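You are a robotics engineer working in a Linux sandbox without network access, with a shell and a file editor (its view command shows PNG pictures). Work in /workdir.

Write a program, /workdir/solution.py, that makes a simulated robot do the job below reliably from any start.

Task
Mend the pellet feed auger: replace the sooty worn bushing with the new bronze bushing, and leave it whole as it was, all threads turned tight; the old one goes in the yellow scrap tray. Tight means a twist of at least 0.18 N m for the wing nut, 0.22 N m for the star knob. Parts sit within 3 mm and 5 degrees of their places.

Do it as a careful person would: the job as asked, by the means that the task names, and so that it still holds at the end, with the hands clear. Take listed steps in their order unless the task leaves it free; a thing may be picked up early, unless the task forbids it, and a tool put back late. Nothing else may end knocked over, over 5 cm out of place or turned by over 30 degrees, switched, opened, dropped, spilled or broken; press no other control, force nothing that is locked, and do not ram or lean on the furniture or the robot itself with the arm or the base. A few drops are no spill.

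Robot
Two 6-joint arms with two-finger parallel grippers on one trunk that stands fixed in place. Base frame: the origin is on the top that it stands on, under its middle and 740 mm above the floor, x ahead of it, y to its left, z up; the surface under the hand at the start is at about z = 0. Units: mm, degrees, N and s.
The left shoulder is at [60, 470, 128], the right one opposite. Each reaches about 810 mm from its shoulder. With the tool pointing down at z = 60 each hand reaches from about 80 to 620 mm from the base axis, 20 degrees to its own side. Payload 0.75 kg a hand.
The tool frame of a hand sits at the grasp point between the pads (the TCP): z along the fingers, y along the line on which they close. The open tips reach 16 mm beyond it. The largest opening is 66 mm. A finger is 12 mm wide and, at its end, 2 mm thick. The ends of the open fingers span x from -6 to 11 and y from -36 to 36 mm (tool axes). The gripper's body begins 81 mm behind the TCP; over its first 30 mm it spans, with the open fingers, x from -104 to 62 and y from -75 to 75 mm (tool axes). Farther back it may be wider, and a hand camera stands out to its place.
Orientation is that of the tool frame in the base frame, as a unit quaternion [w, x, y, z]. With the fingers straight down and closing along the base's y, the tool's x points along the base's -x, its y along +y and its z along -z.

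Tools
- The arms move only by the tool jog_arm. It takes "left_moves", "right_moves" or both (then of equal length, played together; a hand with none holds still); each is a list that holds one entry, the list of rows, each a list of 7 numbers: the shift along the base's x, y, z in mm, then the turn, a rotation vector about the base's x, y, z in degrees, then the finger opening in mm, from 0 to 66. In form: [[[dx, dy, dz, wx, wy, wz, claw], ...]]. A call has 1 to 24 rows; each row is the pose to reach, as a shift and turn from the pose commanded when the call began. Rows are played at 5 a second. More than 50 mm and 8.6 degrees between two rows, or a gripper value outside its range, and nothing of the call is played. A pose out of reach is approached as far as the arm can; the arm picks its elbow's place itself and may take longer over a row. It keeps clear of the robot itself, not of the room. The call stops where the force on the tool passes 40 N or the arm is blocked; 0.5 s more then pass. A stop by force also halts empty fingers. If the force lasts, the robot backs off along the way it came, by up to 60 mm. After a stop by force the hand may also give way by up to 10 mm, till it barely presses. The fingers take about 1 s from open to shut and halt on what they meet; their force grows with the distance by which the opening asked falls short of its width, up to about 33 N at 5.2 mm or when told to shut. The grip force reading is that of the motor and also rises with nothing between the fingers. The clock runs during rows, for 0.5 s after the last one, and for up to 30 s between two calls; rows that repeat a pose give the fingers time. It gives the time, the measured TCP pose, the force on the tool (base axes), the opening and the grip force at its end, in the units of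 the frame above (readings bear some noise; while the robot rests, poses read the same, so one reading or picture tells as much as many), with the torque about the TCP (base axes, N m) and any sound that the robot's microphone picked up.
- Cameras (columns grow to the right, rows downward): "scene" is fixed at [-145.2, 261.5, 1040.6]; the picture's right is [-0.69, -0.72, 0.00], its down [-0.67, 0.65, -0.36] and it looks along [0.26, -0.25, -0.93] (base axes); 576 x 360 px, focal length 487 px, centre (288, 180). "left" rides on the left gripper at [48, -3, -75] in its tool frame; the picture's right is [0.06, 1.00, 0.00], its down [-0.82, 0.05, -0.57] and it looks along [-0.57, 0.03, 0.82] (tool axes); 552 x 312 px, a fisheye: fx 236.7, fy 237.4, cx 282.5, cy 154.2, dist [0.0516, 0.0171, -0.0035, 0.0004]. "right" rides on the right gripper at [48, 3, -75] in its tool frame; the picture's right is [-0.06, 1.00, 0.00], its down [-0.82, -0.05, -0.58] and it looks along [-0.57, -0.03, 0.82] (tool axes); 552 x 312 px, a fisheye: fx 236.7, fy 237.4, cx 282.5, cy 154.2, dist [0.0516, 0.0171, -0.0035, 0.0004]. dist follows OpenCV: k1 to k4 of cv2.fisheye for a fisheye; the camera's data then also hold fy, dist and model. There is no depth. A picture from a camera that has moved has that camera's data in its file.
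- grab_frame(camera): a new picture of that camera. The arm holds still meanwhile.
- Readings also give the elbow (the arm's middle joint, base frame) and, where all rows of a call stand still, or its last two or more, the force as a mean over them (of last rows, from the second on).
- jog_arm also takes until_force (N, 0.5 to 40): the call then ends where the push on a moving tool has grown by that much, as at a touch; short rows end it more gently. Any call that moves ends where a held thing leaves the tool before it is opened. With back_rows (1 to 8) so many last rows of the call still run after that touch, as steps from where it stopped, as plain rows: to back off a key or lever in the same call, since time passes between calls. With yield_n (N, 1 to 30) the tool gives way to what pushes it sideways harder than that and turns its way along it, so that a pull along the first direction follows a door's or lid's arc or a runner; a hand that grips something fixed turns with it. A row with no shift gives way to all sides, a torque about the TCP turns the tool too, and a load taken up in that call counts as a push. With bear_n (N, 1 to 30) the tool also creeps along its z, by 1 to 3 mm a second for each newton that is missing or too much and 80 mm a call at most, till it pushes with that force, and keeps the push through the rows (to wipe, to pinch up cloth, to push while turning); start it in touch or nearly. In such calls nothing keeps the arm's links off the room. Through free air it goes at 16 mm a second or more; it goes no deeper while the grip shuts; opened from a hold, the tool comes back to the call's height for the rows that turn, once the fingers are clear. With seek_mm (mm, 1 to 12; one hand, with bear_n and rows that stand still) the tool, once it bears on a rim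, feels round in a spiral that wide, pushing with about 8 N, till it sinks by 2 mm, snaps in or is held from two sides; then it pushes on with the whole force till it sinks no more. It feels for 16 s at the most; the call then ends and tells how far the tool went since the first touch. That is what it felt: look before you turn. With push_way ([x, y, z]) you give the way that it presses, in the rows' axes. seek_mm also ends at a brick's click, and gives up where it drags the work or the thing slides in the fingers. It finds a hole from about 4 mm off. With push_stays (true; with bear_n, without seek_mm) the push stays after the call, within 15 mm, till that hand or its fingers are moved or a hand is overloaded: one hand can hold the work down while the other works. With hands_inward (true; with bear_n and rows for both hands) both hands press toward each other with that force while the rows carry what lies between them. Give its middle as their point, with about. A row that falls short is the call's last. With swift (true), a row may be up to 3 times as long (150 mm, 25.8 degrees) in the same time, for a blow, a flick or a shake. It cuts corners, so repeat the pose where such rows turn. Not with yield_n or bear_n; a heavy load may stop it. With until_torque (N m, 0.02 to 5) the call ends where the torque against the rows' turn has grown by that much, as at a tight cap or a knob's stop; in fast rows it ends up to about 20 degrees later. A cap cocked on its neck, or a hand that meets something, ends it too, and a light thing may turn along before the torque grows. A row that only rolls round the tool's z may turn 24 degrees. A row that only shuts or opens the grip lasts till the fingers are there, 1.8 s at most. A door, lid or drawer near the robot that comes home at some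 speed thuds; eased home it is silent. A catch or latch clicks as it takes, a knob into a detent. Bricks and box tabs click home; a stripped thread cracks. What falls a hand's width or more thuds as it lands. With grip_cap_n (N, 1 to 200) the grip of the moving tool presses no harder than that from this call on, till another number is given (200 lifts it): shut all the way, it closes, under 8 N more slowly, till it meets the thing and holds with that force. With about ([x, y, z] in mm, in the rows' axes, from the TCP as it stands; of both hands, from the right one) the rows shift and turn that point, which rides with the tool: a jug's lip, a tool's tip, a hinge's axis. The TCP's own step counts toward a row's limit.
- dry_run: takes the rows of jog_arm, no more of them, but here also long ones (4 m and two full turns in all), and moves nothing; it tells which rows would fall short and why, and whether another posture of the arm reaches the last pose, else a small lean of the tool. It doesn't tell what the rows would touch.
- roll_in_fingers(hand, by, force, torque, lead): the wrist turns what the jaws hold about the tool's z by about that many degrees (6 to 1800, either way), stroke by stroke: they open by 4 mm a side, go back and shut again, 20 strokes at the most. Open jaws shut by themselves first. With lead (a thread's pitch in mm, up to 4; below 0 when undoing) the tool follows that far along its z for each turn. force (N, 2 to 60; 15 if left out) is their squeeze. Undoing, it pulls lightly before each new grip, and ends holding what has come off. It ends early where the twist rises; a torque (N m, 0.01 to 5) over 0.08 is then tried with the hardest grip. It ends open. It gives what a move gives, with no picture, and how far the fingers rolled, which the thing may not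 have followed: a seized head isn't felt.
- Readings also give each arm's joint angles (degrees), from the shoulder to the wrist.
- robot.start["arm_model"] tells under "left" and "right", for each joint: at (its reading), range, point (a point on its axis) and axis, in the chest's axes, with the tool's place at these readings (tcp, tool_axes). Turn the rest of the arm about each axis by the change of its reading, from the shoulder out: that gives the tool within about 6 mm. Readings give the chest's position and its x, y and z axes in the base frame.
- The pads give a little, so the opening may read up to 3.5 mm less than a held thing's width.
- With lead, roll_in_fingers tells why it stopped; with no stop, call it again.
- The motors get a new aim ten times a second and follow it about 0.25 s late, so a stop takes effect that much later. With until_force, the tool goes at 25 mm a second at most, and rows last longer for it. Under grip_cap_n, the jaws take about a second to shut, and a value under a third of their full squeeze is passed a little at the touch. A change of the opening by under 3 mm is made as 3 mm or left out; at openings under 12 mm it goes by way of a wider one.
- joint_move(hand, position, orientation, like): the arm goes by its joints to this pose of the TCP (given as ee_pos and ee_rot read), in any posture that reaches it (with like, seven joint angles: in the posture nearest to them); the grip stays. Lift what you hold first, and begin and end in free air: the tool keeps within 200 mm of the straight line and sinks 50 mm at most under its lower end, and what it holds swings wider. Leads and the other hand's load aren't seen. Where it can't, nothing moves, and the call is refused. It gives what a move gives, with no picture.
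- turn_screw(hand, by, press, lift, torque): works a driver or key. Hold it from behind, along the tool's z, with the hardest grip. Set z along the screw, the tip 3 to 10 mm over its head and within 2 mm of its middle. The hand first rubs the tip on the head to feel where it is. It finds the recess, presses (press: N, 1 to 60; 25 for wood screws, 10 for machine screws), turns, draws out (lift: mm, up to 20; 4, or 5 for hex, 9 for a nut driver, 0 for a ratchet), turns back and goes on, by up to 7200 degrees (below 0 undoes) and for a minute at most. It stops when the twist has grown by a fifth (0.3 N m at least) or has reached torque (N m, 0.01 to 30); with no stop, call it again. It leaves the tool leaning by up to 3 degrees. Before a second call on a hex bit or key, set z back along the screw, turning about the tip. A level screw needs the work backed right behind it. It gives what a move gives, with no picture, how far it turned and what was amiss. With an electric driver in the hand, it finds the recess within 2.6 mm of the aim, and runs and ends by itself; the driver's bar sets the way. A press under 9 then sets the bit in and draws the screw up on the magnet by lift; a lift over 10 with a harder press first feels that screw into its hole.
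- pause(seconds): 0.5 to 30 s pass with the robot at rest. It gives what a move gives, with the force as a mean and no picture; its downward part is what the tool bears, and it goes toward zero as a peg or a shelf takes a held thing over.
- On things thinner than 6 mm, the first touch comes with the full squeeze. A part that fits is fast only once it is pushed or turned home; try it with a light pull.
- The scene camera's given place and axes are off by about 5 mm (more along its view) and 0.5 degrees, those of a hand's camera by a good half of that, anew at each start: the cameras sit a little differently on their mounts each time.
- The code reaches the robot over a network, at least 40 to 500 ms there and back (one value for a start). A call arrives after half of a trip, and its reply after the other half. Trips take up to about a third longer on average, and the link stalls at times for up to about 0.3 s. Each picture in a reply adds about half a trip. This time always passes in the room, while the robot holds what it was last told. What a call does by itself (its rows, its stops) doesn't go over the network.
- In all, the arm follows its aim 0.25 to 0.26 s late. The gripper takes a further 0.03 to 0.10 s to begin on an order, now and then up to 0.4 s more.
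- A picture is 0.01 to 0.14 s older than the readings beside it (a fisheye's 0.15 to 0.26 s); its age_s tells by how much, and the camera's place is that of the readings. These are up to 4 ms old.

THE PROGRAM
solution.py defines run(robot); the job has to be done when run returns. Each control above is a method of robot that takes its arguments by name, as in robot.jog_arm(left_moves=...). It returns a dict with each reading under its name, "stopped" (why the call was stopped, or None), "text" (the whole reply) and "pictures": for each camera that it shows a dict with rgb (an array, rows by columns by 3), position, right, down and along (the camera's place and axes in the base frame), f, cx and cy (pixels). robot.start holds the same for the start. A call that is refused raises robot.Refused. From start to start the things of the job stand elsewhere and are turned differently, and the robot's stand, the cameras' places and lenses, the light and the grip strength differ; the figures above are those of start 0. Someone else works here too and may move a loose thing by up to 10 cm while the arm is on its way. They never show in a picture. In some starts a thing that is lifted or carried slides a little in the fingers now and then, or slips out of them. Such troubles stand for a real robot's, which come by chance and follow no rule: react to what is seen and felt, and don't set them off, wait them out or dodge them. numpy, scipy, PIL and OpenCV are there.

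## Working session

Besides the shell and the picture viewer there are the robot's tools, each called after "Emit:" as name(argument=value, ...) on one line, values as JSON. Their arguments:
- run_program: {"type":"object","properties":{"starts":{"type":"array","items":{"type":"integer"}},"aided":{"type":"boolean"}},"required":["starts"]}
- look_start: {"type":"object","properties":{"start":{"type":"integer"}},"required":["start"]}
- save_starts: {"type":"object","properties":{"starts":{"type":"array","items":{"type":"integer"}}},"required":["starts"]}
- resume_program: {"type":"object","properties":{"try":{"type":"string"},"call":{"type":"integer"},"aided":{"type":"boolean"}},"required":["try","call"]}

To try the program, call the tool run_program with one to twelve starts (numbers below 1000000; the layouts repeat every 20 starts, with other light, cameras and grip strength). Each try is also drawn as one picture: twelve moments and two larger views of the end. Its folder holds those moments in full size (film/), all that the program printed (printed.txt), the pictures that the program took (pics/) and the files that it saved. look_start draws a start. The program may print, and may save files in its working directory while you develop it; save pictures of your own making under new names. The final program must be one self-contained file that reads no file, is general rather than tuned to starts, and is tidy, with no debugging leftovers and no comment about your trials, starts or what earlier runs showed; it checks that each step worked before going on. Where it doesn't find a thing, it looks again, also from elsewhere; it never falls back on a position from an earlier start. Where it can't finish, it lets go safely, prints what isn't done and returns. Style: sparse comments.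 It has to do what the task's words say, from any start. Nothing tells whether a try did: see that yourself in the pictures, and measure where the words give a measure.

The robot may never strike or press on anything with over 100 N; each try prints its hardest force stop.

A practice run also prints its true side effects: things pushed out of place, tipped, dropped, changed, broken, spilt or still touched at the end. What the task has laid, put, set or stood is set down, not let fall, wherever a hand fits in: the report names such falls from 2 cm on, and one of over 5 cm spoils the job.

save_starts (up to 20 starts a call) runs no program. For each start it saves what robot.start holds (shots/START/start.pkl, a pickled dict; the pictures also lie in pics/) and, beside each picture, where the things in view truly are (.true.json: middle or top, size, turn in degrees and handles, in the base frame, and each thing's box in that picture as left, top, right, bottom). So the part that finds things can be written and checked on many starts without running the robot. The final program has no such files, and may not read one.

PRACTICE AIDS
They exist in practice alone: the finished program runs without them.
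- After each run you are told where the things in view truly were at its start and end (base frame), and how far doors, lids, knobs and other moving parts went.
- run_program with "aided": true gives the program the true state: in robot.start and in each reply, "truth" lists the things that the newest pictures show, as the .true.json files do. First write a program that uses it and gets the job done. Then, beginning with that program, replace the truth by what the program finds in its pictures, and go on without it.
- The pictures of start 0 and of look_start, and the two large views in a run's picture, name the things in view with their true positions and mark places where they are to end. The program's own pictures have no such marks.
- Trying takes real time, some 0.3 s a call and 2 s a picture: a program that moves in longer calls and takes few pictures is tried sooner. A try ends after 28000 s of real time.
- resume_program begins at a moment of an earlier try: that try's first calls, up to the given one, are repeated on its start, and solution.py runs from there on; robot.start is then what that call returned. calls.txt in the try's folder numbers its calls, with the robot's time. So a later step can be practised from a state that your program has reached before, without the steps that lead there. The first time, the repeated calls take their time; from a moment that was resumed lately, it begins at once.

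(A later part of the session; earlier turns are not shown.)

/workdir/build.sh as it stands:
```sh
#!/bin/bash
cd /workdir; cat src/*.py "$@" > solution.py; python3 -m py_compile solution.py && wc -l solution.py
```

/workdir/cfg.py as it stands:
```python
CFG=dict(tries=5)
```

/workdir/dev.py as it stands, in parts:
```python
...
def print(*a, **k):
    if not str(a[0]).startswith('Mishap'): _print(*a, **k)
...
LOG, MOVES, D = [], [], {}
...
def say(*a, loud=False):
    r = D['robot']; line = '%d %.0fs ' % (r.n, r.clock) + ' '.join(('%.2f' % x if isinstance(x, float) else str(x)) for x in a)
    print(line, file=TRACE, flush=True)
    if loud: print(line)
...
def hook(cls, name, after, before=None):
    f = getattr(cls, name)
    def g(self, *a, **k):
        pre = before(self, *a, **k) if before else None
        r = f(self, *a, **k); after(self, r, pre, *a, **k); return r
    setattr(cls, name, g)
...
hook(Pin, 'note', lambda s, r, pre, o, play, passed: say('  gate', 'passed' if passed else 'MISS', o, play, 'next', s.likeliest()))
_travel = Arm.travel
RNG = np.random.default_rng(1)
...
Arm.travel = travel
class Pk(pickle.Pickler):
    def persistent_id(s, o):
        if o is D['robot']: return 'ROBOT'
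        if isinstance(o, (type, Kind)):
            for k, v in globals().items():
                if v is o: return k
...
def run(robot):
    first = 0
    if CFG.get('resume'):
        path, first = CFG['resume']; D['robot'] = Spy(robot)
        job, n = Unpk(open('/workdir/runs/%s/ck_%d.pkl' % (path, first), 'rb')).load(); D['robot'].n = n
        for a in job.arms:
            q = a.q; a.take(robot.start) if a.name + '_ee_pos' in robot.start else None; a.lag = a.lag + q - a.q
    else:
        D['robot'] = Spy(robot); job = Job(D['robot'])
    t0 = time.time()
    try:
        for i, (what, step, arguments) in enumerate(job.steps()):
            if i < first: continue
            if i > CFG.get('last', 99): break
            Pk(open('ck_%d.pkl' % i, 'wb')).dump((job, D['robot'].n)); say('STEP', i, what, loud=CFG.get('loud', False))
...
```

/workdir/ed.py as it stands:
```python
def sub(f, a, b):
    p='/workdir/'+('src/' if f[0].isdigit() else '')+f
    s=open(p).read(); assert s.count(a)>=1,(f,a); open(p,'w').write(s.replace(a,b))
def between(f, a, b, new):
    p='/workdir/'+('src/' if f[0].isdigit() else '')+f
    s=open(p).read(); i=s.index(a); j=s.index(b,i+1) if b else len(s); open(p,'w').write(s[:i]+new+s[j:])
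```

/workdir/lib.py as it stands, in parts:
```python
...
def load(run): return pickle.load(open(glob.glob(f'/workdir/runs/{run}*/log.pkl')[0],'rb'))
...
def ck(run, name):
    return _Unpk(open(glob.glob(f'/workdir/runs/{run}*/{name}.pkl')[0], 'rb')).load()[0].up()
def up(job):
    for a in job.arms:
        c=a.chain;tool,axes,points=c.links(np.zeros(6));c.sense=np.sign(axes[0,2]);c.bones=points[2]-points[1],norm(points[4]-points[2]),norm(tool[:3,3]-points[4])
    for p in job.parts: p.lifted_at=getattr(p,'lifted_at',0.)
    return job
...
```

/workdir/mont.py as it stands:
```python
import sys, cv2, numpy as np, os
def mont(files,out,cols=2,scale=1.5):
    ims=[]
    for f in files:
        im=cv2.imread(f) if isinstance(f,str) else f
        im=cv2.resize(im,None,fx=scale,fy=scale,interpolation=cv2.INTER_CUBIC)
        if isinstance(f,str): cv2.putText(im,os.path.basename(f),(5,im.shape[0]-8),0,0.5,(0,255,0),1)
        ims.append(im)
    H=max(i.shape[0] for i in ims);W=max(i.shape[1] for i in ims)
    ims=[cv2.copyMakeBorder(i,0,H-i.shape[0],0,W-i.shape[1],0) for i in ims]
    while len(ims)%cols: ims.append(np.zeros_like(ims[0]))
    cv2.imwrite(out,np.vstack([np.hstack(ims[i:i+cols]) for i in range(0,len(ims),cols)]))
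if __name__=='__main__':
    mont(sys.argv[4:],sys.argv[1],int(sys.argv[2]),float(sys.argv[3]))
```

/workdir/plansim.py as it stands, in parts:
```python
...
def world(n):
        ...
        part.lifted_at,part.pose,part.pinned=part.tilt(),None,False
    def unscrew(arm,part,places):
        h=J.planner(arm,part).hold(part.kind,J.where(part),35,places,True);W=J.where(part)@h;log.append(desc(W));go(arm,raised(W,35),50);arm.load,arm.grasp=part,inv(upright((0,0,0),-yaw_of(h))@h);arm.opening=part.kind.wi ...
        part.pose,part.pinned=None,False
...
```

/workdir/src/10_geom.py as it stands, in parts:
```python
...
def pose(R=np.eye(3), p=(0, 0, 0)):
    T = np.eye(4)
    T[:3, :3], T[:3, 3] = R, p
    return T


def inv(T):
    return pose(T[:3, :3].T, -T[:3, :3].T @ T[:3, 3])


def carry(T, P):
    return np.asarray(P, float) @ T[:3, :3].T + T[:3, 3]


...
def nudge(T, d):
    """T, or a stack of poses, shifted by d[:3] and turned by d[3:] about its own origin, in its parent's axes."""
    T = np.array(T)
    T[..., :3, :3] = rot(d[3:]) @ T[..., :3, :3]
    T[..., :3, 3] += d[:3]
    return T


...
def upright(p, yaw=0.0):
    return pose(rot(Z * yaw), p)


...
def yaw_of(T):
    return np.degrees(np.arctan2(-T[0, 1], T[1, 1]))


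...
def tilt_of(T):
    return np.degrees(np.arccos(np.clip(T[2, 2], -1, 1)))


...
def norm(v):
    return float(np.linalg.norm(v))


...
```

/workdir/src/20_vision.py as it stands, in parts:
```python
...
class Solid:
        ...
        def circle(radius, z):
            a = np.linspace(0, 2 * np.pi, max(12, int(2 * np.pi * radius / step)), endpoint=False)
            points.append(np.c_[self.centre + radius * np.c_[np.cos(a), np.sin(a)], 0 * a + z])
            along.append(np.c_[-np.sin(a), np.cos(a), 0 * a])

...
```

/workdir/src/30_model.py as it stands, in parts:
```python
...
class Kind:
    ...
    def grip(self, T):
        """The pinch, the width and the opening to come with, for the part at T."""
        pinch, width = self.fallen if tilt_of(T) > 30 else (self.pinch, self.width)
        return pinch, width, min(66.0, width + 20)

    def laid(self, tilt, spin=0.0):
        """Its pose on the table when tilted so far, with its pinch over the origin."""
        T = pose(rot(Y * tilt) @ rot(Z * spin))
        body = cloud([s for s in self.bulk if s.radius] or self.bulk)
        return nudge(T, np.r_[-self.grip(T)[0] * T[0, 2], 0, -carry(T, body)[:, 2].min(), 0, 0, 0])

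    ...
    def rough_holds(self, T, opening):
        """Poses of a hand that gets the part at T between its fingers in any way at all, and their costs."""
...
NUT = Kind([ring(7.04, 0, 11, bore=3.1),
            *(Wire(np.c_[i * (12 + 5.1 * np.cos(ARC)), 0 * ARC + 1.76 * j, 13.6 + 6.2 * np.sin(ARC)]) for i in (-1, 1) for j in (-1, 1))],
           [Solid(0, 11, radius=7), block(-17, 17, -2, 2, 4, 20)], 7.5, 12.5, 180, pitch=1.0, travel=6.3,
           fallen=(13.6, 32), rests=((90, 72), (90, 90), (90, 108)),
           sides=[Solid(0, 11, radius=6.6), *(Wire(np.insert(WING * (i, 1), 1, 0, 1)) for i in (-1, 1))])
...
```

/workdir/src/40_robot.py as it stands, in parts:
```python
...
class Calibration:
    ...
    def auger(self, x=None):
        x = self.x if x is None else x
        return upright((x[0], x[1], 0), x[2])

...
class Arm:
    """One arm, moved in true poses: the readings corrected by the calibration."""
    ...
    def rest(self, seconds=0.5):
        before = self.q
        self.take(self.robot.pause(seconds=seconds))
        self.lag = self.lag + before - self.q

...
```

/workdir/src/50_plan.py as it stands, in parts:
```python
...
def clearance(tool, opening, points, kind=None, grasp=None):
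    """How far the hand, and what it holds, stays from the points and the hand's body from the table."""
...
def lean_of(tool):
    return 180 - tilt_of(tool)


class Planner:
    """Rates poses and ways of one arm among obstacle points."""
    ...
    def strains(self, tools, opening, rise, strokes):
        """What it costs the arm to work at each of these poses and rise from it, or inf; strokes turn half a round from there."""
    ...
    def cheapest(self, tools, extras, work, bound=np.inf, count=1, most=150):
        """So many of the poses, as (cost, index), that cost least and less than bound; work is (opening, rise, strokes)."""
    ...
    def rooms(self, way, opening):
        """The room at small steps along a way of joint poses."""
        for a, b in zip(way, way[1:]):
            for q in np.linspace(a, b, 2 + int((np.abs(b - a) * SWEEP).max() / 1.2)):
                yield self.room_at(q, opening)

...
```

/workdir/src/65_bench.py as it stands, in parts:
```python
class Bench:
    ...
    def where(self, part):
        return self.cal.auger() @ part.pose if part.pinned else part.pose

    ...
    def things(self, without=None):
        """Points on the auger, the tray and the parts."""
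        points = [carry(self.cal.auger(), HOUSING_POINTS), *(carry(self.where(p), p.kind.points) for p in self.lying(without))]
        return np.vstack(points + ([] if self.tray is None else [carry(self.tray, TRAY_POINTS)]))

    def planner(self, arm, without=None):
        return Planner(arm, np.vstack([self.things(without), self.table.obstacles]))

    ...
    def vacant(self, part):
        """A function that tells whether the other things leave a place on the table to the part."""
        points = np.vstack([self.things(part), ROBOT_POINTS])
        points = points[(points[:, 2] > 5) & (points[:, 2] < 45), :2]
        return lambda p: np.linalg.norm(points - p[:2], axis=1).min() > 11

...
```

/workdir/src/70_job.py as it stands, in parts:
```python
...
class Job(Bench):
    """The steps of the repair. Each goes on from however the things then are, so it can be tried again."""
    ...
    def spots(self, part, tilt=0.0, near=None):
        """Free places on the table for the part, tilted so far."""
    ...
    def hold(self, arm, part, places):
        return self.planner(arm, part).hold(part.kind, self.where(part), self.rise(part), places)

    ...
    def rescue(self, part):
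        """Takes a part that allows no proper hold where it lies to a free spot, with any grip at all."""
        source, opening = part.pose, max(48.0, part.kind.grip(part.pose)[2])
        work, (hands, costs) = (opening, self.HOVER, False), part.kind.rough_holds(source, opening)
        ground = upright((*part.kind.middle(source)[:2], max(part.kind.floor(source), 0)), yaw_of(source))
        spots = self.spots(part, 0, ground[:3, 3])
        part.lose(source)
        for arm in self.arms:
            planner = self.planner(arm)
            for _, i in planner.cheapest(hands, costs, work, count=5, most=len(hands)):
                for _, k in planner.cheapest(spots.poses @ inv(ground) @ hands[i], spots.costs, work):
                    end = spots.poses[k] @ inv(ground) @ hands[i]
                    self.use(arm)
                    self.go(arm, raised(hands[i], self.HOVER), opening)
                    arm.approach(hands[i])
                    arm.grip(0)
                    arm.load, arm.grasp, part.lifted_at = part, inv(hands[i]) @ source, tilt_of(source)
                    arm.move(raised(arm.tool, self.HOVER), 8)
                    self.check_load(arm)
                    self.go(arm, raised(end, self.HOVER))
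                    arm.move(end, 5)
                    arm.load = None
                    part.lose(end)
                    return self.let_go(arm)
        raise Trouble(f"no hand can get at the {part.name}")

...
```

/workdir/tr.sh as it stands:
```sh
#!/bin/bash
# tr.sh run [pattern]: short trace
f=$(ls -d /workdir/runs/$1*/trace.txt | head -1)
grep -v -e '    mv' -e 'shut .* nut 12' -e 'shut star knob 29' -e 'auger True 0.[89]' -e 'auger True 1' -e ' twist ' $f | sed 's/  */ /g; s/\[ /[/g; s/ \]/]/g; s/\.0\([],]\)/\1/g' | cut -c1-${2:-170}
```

```bash
cd /workdir && python3 - <<'E'
from ed import *
sub('plansim.py','''def unscrew(arm,part,places):
        h=J.planner(arm,part).hold(part.kind,J.where(part),35,places,True)''','''def unscrew(arm,part):
        h=J.planner(arm,part).hold(part.kind,J.where(part),35,J.spots(part),True)''')
sub('lib.py',"p.lifted_at=getattr(p,'lifted_at',0.)","p.lifted_at=getattr(p,'lifted_at',0.);p.threaded=getattr(p,'threaded',False)")
E
cat t5.py | head -30; (python3 plansim.py 80 81 82 88 90 > /tmp/p1.txt 2>&1 &  python3 plansim.py 92 94 96 97 99 > /tmp/p2.txt 2>&1; wait); cat /tmp/p1.txt /tmp/p2.txt
```

```text
from lib import *
import re
def surveyed(run):
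    d=glob.glob(f'runs/{run}*')[0];job=ck(run,'ck_0');L=load(run);tr=open(d+'/trace.txt').read()
    idx=[int(i) for i in re.search(r'blobs new bushing \[([^\]]*)\]',tr).group(1).split(',')]
    e=L[idx[-1]];job.cal.x[:3]=*e['auger'][:2,3],yaw_of(e['auger'])
    m=re.search(r'tray \[([^\]]*)\] y(\S+)',tr);job.tray=upright([float(v) for v in m.group(1).split()],float(m.group(2)))
    views=[anyview(L[i]) for i in idx];job.arms.sort(key=lambda a:norm(a.shoulder-job.cal.auger()[:3,3]))
    job.table=Table();job.table.chart(views,job.cal.auger()[:3,3],job.things())
    th={t['name']:t for e in L[::-1] for t in e['truth'] or []}
    off=np.r_[job.cal.x[:2]-th['retainer plate']['centre'][:2],0]
    job.new.pose=upright(np.r_[th['new bronze bushing']['centre'][:2],0]+off)
    return job,views,th,off
if __name__=='__main__':
  ims=[]
  for n in range(80,100):
    job,views,th,off=surveyed('03%d_start%d'%(5+(n>89),n));P=job.table.obstacles;marks=[]
    if 'leaflet' in th:
        t=th['leaflet'];T=upright(np.r_[t['centre'][:2],0]+off,t['yaw'])
        S=carry(T,[(x,y,265*(1-abs(y)/96.5)) for x in np.linspace(-210,210,36) for y in np.linspace(-96.5,96.5,17)]);S=S[S[:,0]<t['centre'][0]+60]
        from scipy.spatial import cKDTree
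        H=np.zeros(job.table.bare.shape,np.float32);np.maximum.at(H,job.table.index(P),P[:,2]);H=cv2.dilate(H,np.ones((3,3),np.uint8))
        out=S[(H[job.table.index(S)]<S[:,2])&(S[:,2]>30)&(S[:,0]<630)];d=cKDTree(P).query(out)[0] if len(out) else np.zeros(1)
        near=S[(np.linalg.norm(S[:,:2]-job.cal.x[:2],axis=1)<norm(T[:2,3]-job.cal.x[:2]))&(S[:,2]>100)&(S[:,2]<230)]
        print(n,'outside',len(out),'worst %.0f'%d.max(),out[d.argmax()].round() if len(out) else '','surplus near %.0f'%np.median(H[job.table.index(near)]-near[:,2]),len(P))
        marks=carry(T,[(x,y,0) for x in (-210,210) for y in (-96,96)])
    ims.append(cv2.resize(showmap(job,marks),None,fx=.4,fy=.4,interpolation=cv2.INTER_AREA));cv2.putText(ims[-1],str(n),(150,195),0,.5,(255,255,255))
    pickle.dump((job.table.bare,P),open(f'/tmp/map{n}.pkl','wb'))
  mont(ims,'/tmp/a.png',4,1)
80 32s -15/-12>180,300; 45/-12>80,260; 15/-12>240,360; -15/-6>280,480; 90/-6c6a0>260,540; 75/-42>136,-214; 75/-12; -0/-6c6a0; 30/-6; -120/-18; -15/-12; -90/-12;
81 21s 136/18>140,-280; -44/-18>220,-340; 136/12>220,-240; 166/18>300,-280; -89/-30c-6a0>300,-400; 16/-42>109,170; 90/-18; 60/-30c-6a0; 30/18; 60/12; 45/-18; 180/18;
82 23s -46/-0>320,300; -46/-0>220,300; -46/-0>340,380; -31/-0>400,320; -91/-0a0>300,460; -121/-24>273,-147; -30/-6; -0/-0a0; -90/-0; -30/-0; -75/-0; -30/-0;
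88 24s -61/-0>220,280; -61/-0>280,360; -46/-0>320,260; -46/-0>300,460; -91/-0a0>320,520; -61/-24>179,-155; -75/-0; -0/-0a0; -0/-0; -90/-0; -30/-0; -30/-0;
90 24s -45/-0>340,240; -60/-0>240,240; 90/-12>400,180; -45/-0>420,260; -90/-0a0>320,340; 0/24>154,-152; -15/-0; -0/-0a0; -30/-0; 30/-12; -60/-0; -30/-0;
92 31s 16/-12>180,300; 46/-12>80,280; -14/-18>240,480; 16/-6>180,240; 91/-12c6a0>380,520; 76/-42>142,-203; 90/-12; -0/-12c6a0; 180/-6; 30/-18; -30/-12; -90/-12;
94 28s -46/-0>260,240; -61/-0>260,340; -61/-0>180,260; -46/-0>360,360; -91/-0a0>300,440; -91/12>171,-113; 85/-30 [D0 r4]; -0/-0a0; -0/-0; -60/-0; -30/-0; -30/-0;
96 28s -30/-0>280,300; -60/-0>300,400; -45/-0>200,280; -30/-0>380,460; -90/-0a0>280,500; -120/-24>285,-139; -15/-24; 30/-0a0; -0/-0; -0/-0; -30/-0; -0/-0;
97 34s -45/-0>220,280; -60/-0>280,400; -60/-0>300,500; -45/-0>380,480; -90/-0a0>480,440; -60/-24>179,-165; -165/-24; [D0 r-0] 30/-0a0; -0/-0; -0/-0; 30/-0; -0/-0;
99 53s -61/-0>220,280; -61/-0>280,360; -61/-0>300,260; -31/-0>140,260; [D1 r13] -91/-0a0 [D1 r13]>300,460; -61/-24>171,-160; -105/-0; -0/-0a0; 90/-0 [D1 r13]; [D1 r13] -30/-0; -30/-0; -30/-0;
```

```bash
cd /workdir && cat > a.py <<'E'
from lib import *
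import time
def test(j,part,T):
    t0=time.time();part.pose=T;op=max(48.,part.kind.grip(T)[2]);hands,costs=part.kind.rough_holds(T,op);part.pose=None
    for arm in j.arms:
        pl=j.planner(arm);f=pl.cheapest(hands,costs,(op,35,False),count=3,most=len(hands))
        st=pl.strains(hands,op,35,False);rooms=np.array([clearance(h,op,pl.points) for h in hands]);ok=np.isfinite(st)
        print(arm.name,len(hands),ok.sum(),'best room %.1f'%rooms[ok].max(initial=-99),[(round(c,1),round(yaw_of(hands[i])),round(lean_of(hands[i]))) for c,i in f],'%.1fs'%(time.time()-t0))
j=ck('048_start134','mis_434');test(j,j.nuts[0],upright((411,306,0),155))
j=ck('048_start112','ck_9');print([(p.name,None if p.pose is None else p.pose[:3,3]) for p in j.nuts]);test(j,j.nuts[1],j.nuts[1].pose)
E
python3 a.py
```

```text
left 1512 1059 best room 21.6 [(np.float64(1.3), 95, 24), (np.float64(1.4), 110, 24), (np.float64(1.7), 80, 24)] 1.8s
right 1512 0 best room -99.0 [] 3.2s
[('first wing nut', array([199.89, 240.22,   0.01])), ('second wing nut', array([208.34,  24.87,   7.52]))]
left 984 505 best room -16.9 [] 2.6s
right 984 399 best room -12.9 [] 4.9s
```

```bash
cd /workdir && cat > t9.py <<'E'
from lib import *
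import time,re
def rescue_ok(j,part,T,relax):
    op=max(48.,part.kind.grip(T)[2]);hands,costs=part.kind.rough_holds(T,op);part.pose=None
    away=(j.table.obstacles-T[:3,3])*(1,1,0);P=np.vstack([j.things(),j.table.obstacles+relax*away/np.linalg.norm(away,axis=1)[:,None]])
    return any(Planner(arm,P).cheapest(hands,costs,(op,35,False),most=len(hands)) for arm in j.arms)
rng=np.random.default_rng(0);ims=[]
for run in sys.argv[1:]:
    j=ck(run,'ck_9');part=j.nuts[1];part.pose=None;A=j.cal.auger();res=[];im=np.full((500,500,3),255,np.uint8)
    px=lambda p:(int(250-(p[1]-A[1,3])*1.3),int(250-(p[0]-A[0,3])*1.3))
    for p in j.table.obstacles: cv2.circle(im,px(p),1,(0,int(p[2]*.9),255),-1)
    for p in j.things()[::3]: cv2.circle(im,px(p),1,(255,180,120),-1)
    while len(res)<36:
        p=carry(A,(*rng.uniform(-140,140,2)*(1,.9),0));l=carry(inv(A),p)
        if (abs(l[0])<97 and abs(l[1])<72) or np.linalg.norm(j.table.obstacles[:,:2]-p[:2],axis=1).min()<7 or not j.vacant(part)(p): continue
        T=upright(p,rng.uniform(0,360))@NUT.laid(*[(0,0),(90,72),(90,108)][rng.integers(3)])
        r=next((r for r in (0,15,25) if rescue_ok(j,part,T,r)),99);res.append(r)
        cv2.circle(im,px(p),6,{0:(0,160,0),15:(0,200,200),25:(200,0,200),99:(0,0,0)}[r],-1)
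    print(run,[res.count(r) for r in (0,15,25,99)],flush=True);cv2.imwrite('/tmp/cov_%s.png'%run,im)
E
(timeout 550 python3 t9.py 048_start112 048_start121 > /tmp/p1.txt 2>&1 & timeout 550 python3 t9.py 048_start134 048_start116 048_start137 > /tmp/p2.txt 2>&1; wait); cat /tmp/p1.txt /tmp/p2.txt; python3 -c "
import cv2,glob,numpy as np
from mont import mont
mont([cv2.resize(cv2.imread(f),(380,380),interpolation=3) for f in sorted(glob.glob('/tmp/cov_*.png'))],'/tmp/a.png',3,1)"
```

```text
048_start112 [23, 2, 1, 10]
048_start121 [26, 0, 0, 10]
048_start134 [21, 2, 0, 13]
048_start116 [34, 0, 0, 2]
048_start137 [25, 2, 0, 9]
```

View /tmp/a.png

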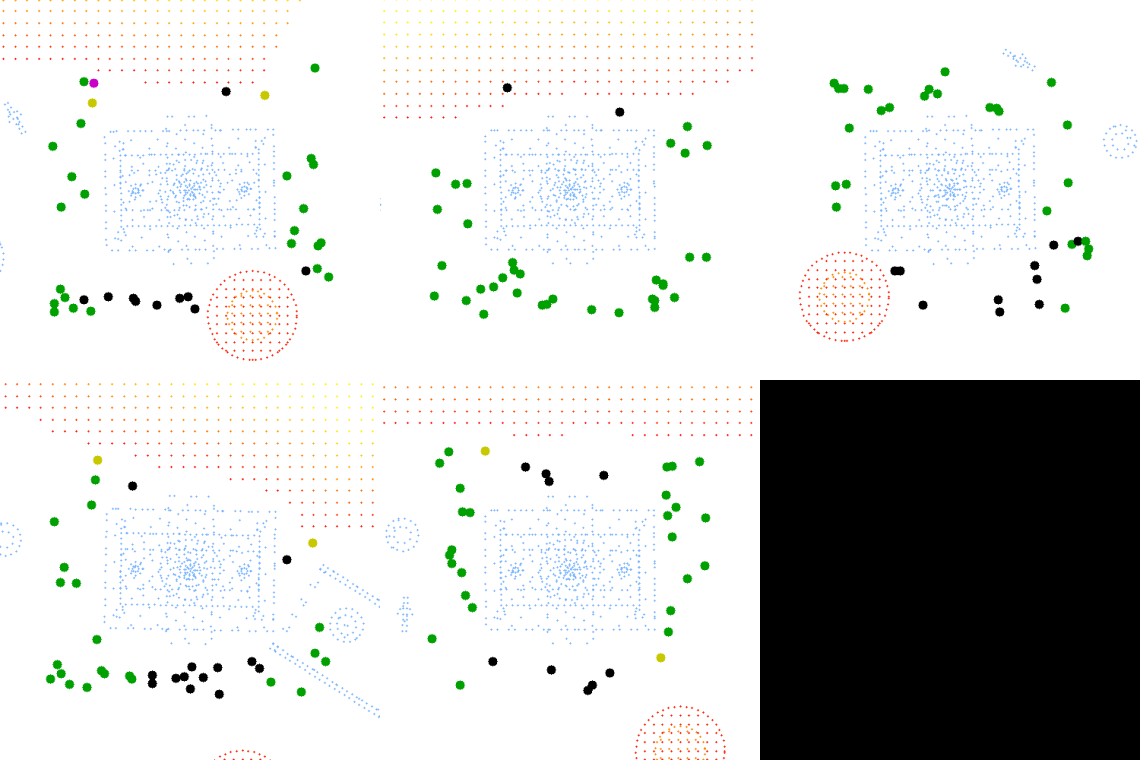

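```bash
cd /workdir && cat > a.py <<'E'
from ed import *
between('dev.py','_travel = Arm.travel','class Pk(','''_send, _lift = Arm.send, Job.lift
def lift(job, arm, part, grasp):
    D['lifts'] = D.get('lifts', -1) + 1
    if D['lifts'] in D['plan']:
        D['armed'] = D['plan'][D['lifts']]
    _lift(job, arm, part, grasp)
def send(arm, rows, claw=None, **o):
    if not arm.load: D['armed'] = None
    if D.get('armed') is not None and arm.load and claw is None and len(rows) >= 4:
        if D['armed'] >= len(rows): D['armed'] -= len(rows)
        else:
            k = min(D['armed'], len(rows) - 1); D['armed'] = None; name = arm.load.name
            at = nudge(arm.tool, rows[k]) @ arm.grasp
            _send(arm, rows, [0] * k + [min(66, arm.opening + 12)] * (len(rows) - k), **o)
            r = arm.grip(0); arm.rest(2.0); D['dropped'] = name
            say('DROP', name, at[:3, 3].round(), loud=True)
            return r
    return _send(arm, rows, claw, **o)
Arm.send, Job.lift = send, lift
def landed(s, r, pre, part, *a):
    if D.get('dropped') == part.name and part.pose is not None:
        D['dropped'] = None; say('FOUND', 'pin' if part.pinned else '', s.where(part)[:3, 3].round(), 'T%.0f' % tilt_of(part.pose), loud=True)
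hook(Job, 'search', landed)
hook(Job, 'rescue', lambda *a: None, lambda s, part: say('RESCUE', part.name, loud=True))
''')
sub('dev.py','''    first = 0
''','''    first = 0; rng = np.random.default_rng(int(abs(robot.start['left_ee_pos'][0] * 1000 + robot.start['right_force'][0] * 10)))
    D['plan'] = CFG.get('plan') or {int(i): int(rng.choice([3, 4, rng.integers(5, 35), rng.integers(5, 35)])) for i in rng.choice(CFG.get('among', 12), CFG.get('drops', 0), replace=False)}
''')
sub('dev.py',"        for a in job.arms:\n","        for p in job.parts: p.threaded = getattr(p, 'threaded', False)\n        for a in job.arms:\n")
sub('70_job.py','''        for arm in self.arms:
            planner = self.planner(arm)
            for _, i in planner.cheapest(hands, costs, work, count=5, most=len(hands)):
                for _, k in planner.cheapest(spots.poses @ inv(ground) @ hands[i], spots.costs, work):''','''        away = (self.table.obstacles - ground[:3, 3]) * (1, 1, 0)
        # The charted obstacles are drawn too large, so a part at their foot may have some of that margin.
        for margin, arm in itertools.product((0, 18), self.arms):
            planner = Planner(arm, np.vstack([self.things(), self.table.obstacles + margin * away / np.linalg.norm(away, axis=1)[:, None]]))
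            for _, i in planner.cheapest(hands, costs, work, count=5, most=len(hands)):
                for _, k in planner.cheapest(spots.poses @ inv(ground) @ hands[i], spots.costs, work):''')
E
python3 a.py; echo "CFG=dict(tries=5,drops=2)" > cfg.py; ./build.sh dev.py; cat exp_body.py | head -30
```

```text
2114 solution.py
def run(robot):
    J=Job(robot)
    for a in J.arms:
      a.travel([np.array([55.,5,80,0,90,0])]);a.resync()
      here=a.chain.forward(a.q+a.lag)
      for q1,q2,q3,q4 in ((-15,125,0,75),(-25,135,15,35),(15,90,0,90)):
        s=''
        for q0 in np.arange(75.75,78.1,.25):
            G=a.chain.forward(np.array([q0,q1,q2,q3,q4,0.]))
            t=robot.dry_run(**{a.name+'_moves':[[[float(v) for v in (*gap(G,here),52)]]]})['text']
            s+='.' if 'every' in t else 'B' if 'body' in t else 'O' if 'other arm' in t else '?'
        print(a.name,q1,s)
      a.travel([np.array([0.,-10,80,0,90,0])])
```

Emit:
run_program(starts=[140,141,142,143,148,150,154,157], aided=true)

```text
start 140: the program ran to its end; ended at 1380 s after 728 calls; force stops 0; side effects: none; picture: runs/049_start140/film.png
truly, at the start (base frame, mm): new bronze bushing middle [176.0, 203.0, 12.0], turned 128.0 degrees; retainer plate middle [135.0, 60.0, 111.0], turned -90.0 degrees; drive gear middle [135.0, 60.0, 143.0], turned -90.0 degrees; wing nut middle [135.0, 115.0, 126.0], turned -90.0 degrees; wing nut middle [135.0, 5.0, 126.0], turned -90.0 degrees; star knob middle [135.0, 60.0, 164.0], turned -90.0 degrees; yellow scrap tray inside top [130.0, -230.0, 4.0], turned -90.0 degrees; leaflet middle [380.0, 165.0, 133.0], turned -102.0 degrees; yellow scrap tray middle [130.0, -230.0, 13.0], turned -90.0 degrees
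truly, at the end (base frame, mm): retainer plate middle [135.0, 59.0, 111.0], turned -90.0 degrees; drive gear middle [134.0, 60.0, 143.0], turned -90.0 degrees; wing nut middle [135.0, 115.0, 126.0], turned 123.0 degrees; wing nut middle [135.0, 5.0, 126.0], turned 153.0 degrees; star knob middle [135.0, 60.0, 164.0], turned 15.0 degrees; sooty worn bushing middle [130.0, -218.0, 16.0], turned -120.0 degrees; yellow scrap tray inside top [130.0, -230.0, 4.0], turned -90.0 degrees; enamel mug middle [500.0, 640.0, 40.0], turned 50.0 degrees; leaflet middle [380.0, 165.0, 133.0], turned -102.0 degrees
192 343s DROP second wing nut [226. 270. 142.]
192 343s MISHAP 3 the second wing nut slipped out of the fingers
206 368s FOUND  [246. 277.   6.] T90
382 669s RESCUE first wing nut
465 840s RESCUE second wing nut
491 911s RESCUE second wing nut
521 996s MISHAP 10 the fingers missed the second wing nut
549 1043s DROP second wing nut [233. 359.  40.]
549 1043s MISHAP 10 the second wing nut slipped out of the fingers
565 1067s FOUND  [230. 364.  -0.] T0
727 1380s DONE
real 849 s, cpu 186 s

start 141: the program ran to its end; ended at 883 s after 497 calls; force stops 6, the hardest at 40 N; side effects: none; picture: runs/049_start141/film.png
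truly, at the start (base frame, mm): new bronze bushing middle [286.0, -25.0, 12.0], turned 1.0 degrees; retainer plate middle [115.0, -110.0, 111.0], turned 90.0 degrees; drive gear middle [115.0, -110.0, 143.0], turned 90.0 degrees; wing nut middle [115.0, -165.0, 126.0], turned 90.0 degrees; wing nut middle [115.0, -55.0, 126.0], turned 90.0 degrees; star knob middle [115.0, -110.0, 164.0], turned 90.0 degrees; sooty worn bushing middle [115.0, -110.0, 94.0], turned 90.0 degrees; yellow scrap tray inside top [120.0, 180.0, 4.0], turned 90.0 degrees
truly, at the end (base frame, mm): new bronze bushing middle [286.0, -25.0, 12.0], turned 1.0 degrees; retainer plate middle [115.0, -110.0, 111.0], turned 90.0 degrees; drive gear middle [244.0, -246.0, 7.0], turned 179.0 degrees; star knob middle [167.0, -304.0, 15.0], turned -31.0 degrees; sooty worn bushing middle [115.0, -110.0, 94.0], turned 90.0 degrees; yellow scrap tray inside top [120.0, 180.0, 4.0], turned 90.0 degrees; yellow scrap tray middle [120.0, 180.0, 13.0], turned 90.0 degrees
195 379s DROP second wing nut [ 107. -162.  156.]
195 379s MISHAP 3 the second wing nut slipped out of the fingers
307 561s MISHAP 3 the second wing nut is not to be found
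375 682s MISHAP 3 the arm finds no way to a pose
435 780s MISHAP 3 the arm finds no way to a pose
496 883s MISHAP 3 the arm finds no way to a pose
496 883s FAILED 3 take off the second wing nut Trouble('gave up')
real 514 s, cpu 85 s

start 142: the program ran to its end; ended at 1138 s after 662 calls; force stops 0; side effects: none; picture: runs/049_start142/film.png
truly, at the start (base frame, mm): new bronze bushing middle [193.0, -47.0, 12.0], turned 150.0 degrees; retainer plate middle [285.0, 110.0, 111.0], turned -90.0 degrees; drive gear middle [285.0, 110.0, 143.0], turned -90.0 degrees; wing nut middle [285.0, 165.0, 126.0], turned -90.0 degrees; wing nut middle [285.0, 55.0, 126.0], turned -90.0 degrees; star knob middle [285.0, 110.0, 164.0], turned -90.0 degrees; yellow scrap tray inside top [280.0, -180.0, 4.0], turned -90.0 degrees; leaflet middle [576.0, 183.0, 133.0], turned -91.0 degrees; yellow scrap tray middle [280.0, -180.0, 13.0], turned -90.0 degrees
truly, at the end (base frame, mm): retainer plate middle [286.0, 109.0, 111.0], turned -90.0 degrees; drive gear middle [286.0, 110.0, 143.0], turned 0.0 degrees; wing nut middle [285.0, 165.0, 126.0], turned -70.0 degrees; wing nut middle [285.0, 55.0, 126.0], turned -89.0 degrees; star knob middle [285.0, 110.0, 164.0], turned 45.0 degrees; sooty worn bushing middle [282.0, -144.0, 16.0], turned 112.0 degrees; yellow scrap tray inside top [280.0, -180.0, 4.0], turned -90.0 degrees
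285 499s DROP worn bushing [282. 101. 129.]
285 499s MISHAP 6 the worn bushing slipped out of the fingers
289 504s FOUND pin [281. 104.  82.] T0
527 904s DROP drive gear [235. 255. 156.]
527 904s MISHAP 11 the drive gear slipped out of the fingers
572 980s FOUND  [230. 272.  -1.] T0
661 1138s DONE
real 639 s, cpu 64 s

start 143: the program ran to its end; ended at 1394 s after 678 calls; force stops 0; side effects: none; picture: runs/049_start143/film.png
truly, at the start (base frame, mm): new bronze bushing middle [182.0, 14.0, 12.0], turned 159.0 degrees; retainer plate middle [285.0, 110.0, 111.0], turned -90.0 degrees; drive gear middle [285.0, 110.0, 143.0], turned -90.0 degrees; wing nut middle [285.0, 165.0, 126.0], turned -90.0 degrees; wing nut middle [285.0, 55.0, 126.0], turned -90.0 degrees; star knob middle [285.0, 110.0, 164.0], turned -90.0 degrees; yellow scrap tray inside top [280.0, -180.0, 4.0], turned -90.0 degrees; yellow scrap tray middle [280.0, -180.0, 13.0], turned -90.0 degrees; leaflet middle [567.0, 61.0, 133.0], turned -80.0 degrees
truly, at the end (base frame, mm): retainer plate middle [285.0, 109.0, 111.0], turned -90.0 degrees; drive gear middle [285.0, 111.0, 143.0], turned -90.0 degrees; wing nut middle [285.0, 165.0, 126.0], turned -73.0 degrees; wing nut middle [285.0, 55.0, 126.0], turned -86.0 degrees; star knob middle [285.0, 110.0, 164.0], turned 44.0 degrees; sooty worn bushing middle [280.0, -145.0, 16.0], turned 114.0 degrees; yellow scrap tray inside top [280.0, -180.0, 4.0], turned -90.0 degrees
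206 425s DROP second wing nut [278.  58. 161.]
206 425s MISHAP 3 the second wing nut slipped out of the fingers
210 430s FOUND pin [279.  56. 123.] T0
487 988s DROP second wing nut [224. 276.  41.]
487 988s MISHAP 10 the second wing nut slipped out of the fingers
498 1006s FOUND  [220. 279.   0.] T0
677 1393s DONE
real 727 s, cpu 59 s

start 148: the program ran to its end; ended at 1203 s after 672 calls; force stops 0; side effects: none; picture: runs/049_start148/film.png
truly, at the start (base frame, mm): new bronze bushing middle [297.0, 65.0, 12.0], turned 111.0 degrees; retainer plate middle [185.0, 110.0, 111.0], turned -90.0 degrees; drive gear middle [185.0, 110.0, 143.0], turned -90.0 degrees; wing nut middle [185.0, 165.0, 126.0], turned -90.0 degrees; wing nut middle [185.0, 55.0, 126.0], turned -90.0 degrees; star knob middle [185.0, 110.0, 164.0], turned -90.0 degrees; yellow scrap tray inside top [180.0, -180.0, 4.0], turned -90.0 degrees; leaflet middle [490.0, 181.0, 133.0], turned -92.0 degrees; yellow scrap tray middle [180.0, -180.0, 13.0], turned -90.0 degrees
truly, at the end (base frame, mm): retainer plate middle [185.0, 109.0, 111.0], turned -90.0 degrees; drive gear middle [185.0, 110.0, 143.0], turned -90.0 degrees; wing nut middle [185.0, 165.0, 126.0], turned -78.0 degrees; wing nut middle [185.0, 55.0, 126.0], turned -100.0 degrees; star knob middle [185.0, 110.0, 164.0], turned 31.0 degrees; sooty worn bushing middle [179.0, -157.0, 16.0], turned 7.0 degrees; yellow scrap tray inside top [180.0, -180.0, 4.0], turned -90.0 degrees; leaflet middle [490.0, 181.0, 133.0], turned -92.0 degrees
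183 341s DROP second wing nut [185.  56. 165.]
183 341s MISHAP 3 the second wing nut slipped out of the fingers
187 345s FOUND pin [186.  53. 122.] T0
303 554s MISHAP 6 the worn bushing slipped out of the fingers
319 577s DROP worn bushing [186. 108. 129.]
319 577s MISHAP 6 the worn bushing slipped out of the fingers
323 581s FOUND pin [187. 108.  82.] T0
671 1203s DONE
real 681 s, cpu 60 s

start 150: the program ran to its end; ended at 1443 s after 746 calls; force stops 0; side effects: none; picture: runs/049_start150/film.png
truly, at the start (base frame, mm): new bronze bushing middle [301.0, 160.0, 12.0], turned 121.0 degrees; retainer plate middle [285.0, 10.0, 111.0], turned -90.0 degrees; drive gear middle [285.0, 10.0, 143.0], turned -90.0 degrees; wing nut middle [285.0, 65.0, 126.0], turned -90.0 degrees; wing nut middle [285.0, -45.0, 126.0], turned -90.0 degrees; star knob middle [285.0, 10.0, 164.0], turned -90.0 degrees; yellow scrap tray inside top [144.0, -152.0, 4.0], turned -176.0 degrees; yellow scrap tray middle [144.0, -152.0, 13.0], turned -176.0 degrees; leaflet middle [570.0, -118.0, 133.0], turned -71.0 degrees
truly, at the end (base frame, mm): retainer plate middle [284.0, 11.0, 111.0], turned -90.0 degrees; drive gear middle [285.0, 10.0, 143.0], turned -90.0 degrees; wing nut middle [285.0, 65.0, 126.0], turned -86.0 degrees; wing nut middle [285.0, -45.0, 126.0], turned 52.0 degrees; star knob middle [285.0, 10.0, 164.0], turned 44.0 degrees; sooty worn bushing middle [145.0, -151.0, 16.0], turned 139.0 degrees; yellow scrap tray inside top [144.0, -152.0, 4.0], turned -176.0 degrees
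117 244s DROP drive gear [294.  12. 173.]
117 244s MISHAP 2 the drive gear slipped out of the fingers
121 249s FOUND pin [294.  11. 136.] T0
302 631s DROP worn bushing [293.   9. 117.]
302 631s MISHAP 6 the worn bushing slipped out of the fingers
306 635s FOUND pin [294.  11.  82.] T0
663 1274s MISHAP 12 the star knob does not go on
745 1442s DONE
real 769 s, cpu 60 s

start 154: the program ran to its end; ended at 1336 s after 632 calls; force stops 0; side effects: none; picture: runs/049_start154/film.png
truly, at the start (base frame, mm): new bronze bushing middle [129.0, 98.0, 12.0], turned -89.0 degrees; retainer plate middle [235.0, 60.0, 111.0], turned -90.0 degrees; drive gear middle [235.0, 60.0, 143.0], turned -90.0 degrees; wing nut middle [235.0, 115.0, 126.0], turned -90.0 degrees; wing nut middle [235.0, 5.0, 126.0], turned -90.0 degrees; star knob middle [235.0, 60.0, 164.0], turned -90.0 degrees; yellow scrap tray inside top [166.0, -105.0, 4.0], turned -121.0 degrees; leaflet middle [434.0, 33.0, 133.0], turned -106.0 degrees; yellow scrap tray middle [166.0, -105.0, 13.0], turned -121.0 degrees
truly, at the end (base frame, mm): retainer plate middle [235.0, 60.0, 111.0], turned -90.0 degrees; drive gear middle [235.0, 59.0, 143.0], turned 0.0 degrees; wing nut middle [235.0, 115.0, 126.0], turned -92.0 degrees; wing nut middle [235.0, 5.0, 126.0], turned -104.0 degrees; star knob middle [235.0, 60.0, 164.0], turned 30.0 degrees; sooty worn bushing middle [188.0, -88.0, 16.0], turned -143.0 degrees; yellow scrap tray inside top [166.0, -105.0, 4.0], turned -121.0 degrees; enamel mug middle [600.0, 640.0, 40.0], turned 50.0 degrees
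251 544s DROP first wing nut [351. 368. 147.]
251 544s MISHAP 4 the first wing nut slipped out of the fingers
262 560s FOUND  [359. 344.  -0.] T0
513 1087s DROP drive gear [188. 134. 177.]
513 1087s MISHAP 11 the drive gear slipped out of the fingers
541 1138s FOUND  [177. 181.  -1.] T0
631 1335s DONE
real 732 s, cpu 64 s

start 157: the program ran to its end; ended at 1102 s after 601 calls; force stops 0; side effects: auger bushing worn was dropped, not set down; picture: runs/049_start157/film.png
truly, at the start (base frame, mm): new bronze bushing middle [281.0, -33.0, 12.0], turned -115.0 degrees; retainer plate middle [185.0, 110.0, 111.0], turned -90.0 degrees; drive gear middle [185.0, 110.0, 143.0], turned -90.0 degrees; wing nut middle [185.0, 165.0, 126.0], turned -90.0 degrees; wing nut middle [185.0, 55.0, 126.0], turned -90.0 degrees; star knob middle [185.0, 110.0, 164.0], turned -90.0 degrees; yellow scrap tray inside top [180.0, -180.0, 4.0], turned -90.0 degrees; leaflet middle [429.0, 119.0, 133.0], turned -90.0 degrees; yellow scrap tray middle [180.0, -180.0, 13.0], turned -90.0 degrees
truly, at the end (base frame, mm): new bronze bushing middle [281.0, -33.0, 12.0], turned -115.0 degrees; retainer plate middle [281.0, 539.0, 5.0], turned -1.0 degrees; drive gear middle [280.0, 397.0, 7.0], turned 29.0 degrees; wing nut middle [140.0, 277.0, 10.0], turned 178.0 degrees; wing nut middle [360.0, 458.0, 10.0], turned -30.0 degrees; star knob middle [220.0, 298.0, 15.0], turned 90.0 degrees; sooty worn bushing middle [211.0, -231.0, 24.0], turned -80.0 degrees; yellow scrap tray inside top [183.0, -187.0, 4.0], turned -93.0 degrees; yellow scrap tray middle [183.0, -187.0, 13.0], turned -93.0 degrees
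303 583s DROP worn bushing [ 178. -145.  111.]
303 583s MISHAP 6 the worn bushing slipped out of the fingers
377 711s MISHAP 6 the worn bushing is not to be found
456 852s MISHAP 6 the worn bushing is not to be found
525 969s MISHAP 6 the worn bushing is not to be found
600 1100s MISHAP 6 the worn bushing is not to be found
600 1100s FAILED 6 put the worn bushing in the tray Trouble('gave up')
real 621 s, cpu 98 s
```

```bash
cd /workdir; ./tr.sh 049_start141 150 | awk '($1>=190 && $1<=376)' | grep -v "T90\|share 0.[0-4]" | head -60
```

```text
195 379s DROP second wing nut [107. -162. 156.]
195 379s MISHAP 3 the second wing nut slipped out of the fingers
202 388s blobs second wing nut [27] [480. 88.] [480. -36.] [488. -392.] [480. 4.] [492. -436.]
210 400s pic 29 part nut [481.3 -37. 0.4] y150 t0 T0 moved [-0.7 -0.3 0.4 -0. 0. -0.3] n 4 share 0.52 []
215 411s blobs second wing nut [27] [480. 96.] [480. -48.] [456. 40.] [480. 4.] [464. -412.]
218 417s blobs second wing nut [31] [160. -416.] [484. -108.] [488. -280.] [484. -148.] [484. 44.]
226 430s pic 33 part nut [525.2 -22.3 -0.6] y51 t0 T0 moved [21.2 74.5 -0.6 -0. -0. 51.] n 4 share 0.55 []
229 434s blobs second wing nut [31] [160. -416.] [480. -108.] [464. -200.] [480. 40.] [480. -148.]
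235 445s pic 36 auger False 0.00 0 corr [0. 0. 0. 0. 0. 0.] at [176.8 -64.1 305.3] y75 t25
247 462s pic 40 auger False 0.00 0 corr [0. 0. 0. 0. 0. 0.] at [334.1 -452.8 333.1] y-80 t20
247 462s blobs second wing nut [35, 36, 37, 38, 39, 40] [68. -204.] [488. -52.] [488. -96.] [492. -236.] [492. -196.]
255 479s pic 42 part nut [537.3 26.6 0.3] y49 t0 T0 moved [15.8 15.2 0.3 0. 0. 19.] n 4 share 0.59 []
260 484s blobs second wing nut [35, 36, 37, 38, 39, 40] [68. -204.] [484. 16.] [88. 352.] [476. 244.] [24. 352.]
297 546s blobs second wing nut [50, 51, 52, 53, 54] [168. -328.] [96. -304.] [96. -364.] [492. -304.] [492. -540.]
307 561s blobs second wing nut [50, 51, 52, 53, 54] [168. -328.] [96. -304.] [96. -364.]
307 561s MISHAP 3 the second wing nut is not to be found
314 570s blobs second wing nut [59] [492. -232.] [292. -376.] [492. -188.] [492. -140.] [492. -96.]
325 587s blobs second wing nut [59] [292. -376.] [468. -92.] [468. -44.] [492. 20.] [468. -196.]
328 593s blobs second wing nut [63] [488. -180.] [492. -288.] [492. -240.] [488. 52.] [492. -380.]
337 606s pic 66 part nut [511.4 -275.3 0.2] y106 t0 T0 moved [0.4 2.6 0.2 -0. -0. 31.] n 4 share 0.51 [([111, -157, 130], 119, 60), ([115, -55, 126], 
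337 606s blobs second wing nut [63] [164. -420.] [476. -148.] [492. -292.] [468. -20.] [488. -196.]
343 617s pic 68 auger False 0.00 0 corr [0. 0. 0. 0. 0. 0.] at [196.3 8.5 305.] y75 t10
355 634s pic 72 auger False 0.00 0 corr [0. 0. 0. 0. 0. 0.] at [333.8 -453.9 333.5] y-80 t20
355 634s blobs second wing nut [67, 68, 69, 70, 71, 72] [492. 96.] [24. 352.] [504. -540.] [228. 572.] [492. 240.]
368 664s pic 75 part nut [587.4 -505.3 -0.4] y17 t0 T0 moved [99.3 61.2 -0.4 0. 0. -87.6] n 4 share 0.57 []
368 664s blobs second wing nut [67, 68, 69, 70, 71, 72] [68. -204.] [24. 352.] [228. 572.] [488. 248.] [504. -516.]
373 680s ! jog_arm ['stopped in row 8 (left hand): the force on the tool passed its limit at 40 N (the readings are from after the stop); ']
375 682s ! jog_arm ['stopped in row 3 (left hand): the force on the tool passed its limit at 40 N (the readings are from after the stop); ']
375 682s MISHAP 3 the arm finds no way to a pose
```

```bash
cd /workdir && cat > a.py <<'E'
from lib import *
L=load('049_start141')
import re
tr=open('runs/049_start141/trace.txt').read()
i=[k for k,e in enumerate(L) if e['tag'].isdigit() and int(e['tag'])>195][0]
for e in L[i:i+14]: print(e['tag'],[(t['centre'],t['tilt']) for t in e['truth'] if 'nut' in t['name']])
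mont([L[k]['rgb'][:,:,::-1].copy() for k in (i,i+1,i+2,i+3)],'/tmp/a.png',2,1)
E
python3 a.py
```

```text
199 [([111.0, -157.0, 130.0], 60)]
202 [([111.0, -157.0, 130.0], 60), ([115.0, -55.0, 126.0], 0)]
205 []
210 []
215 []
218 [([111.0, -157.0, 130.0], 60), ([115.0, -55.0, 126.0], 0)]
221 []
226 []
229 []
scene []
235 [([115.0, -55.0, 126.0], 0)]
238 [([111.0, -157.0, 130.0], 60), ([115.0, -55.0, 126.0], 0)]
241 [([111.0, -157.0, 130.0], 60), ([115.0, -55.0, 126.0], 0)]
244 [([111.0, -157.0, 130.0], 60), ([115.0, -55.0, 126.0], 0)]
```

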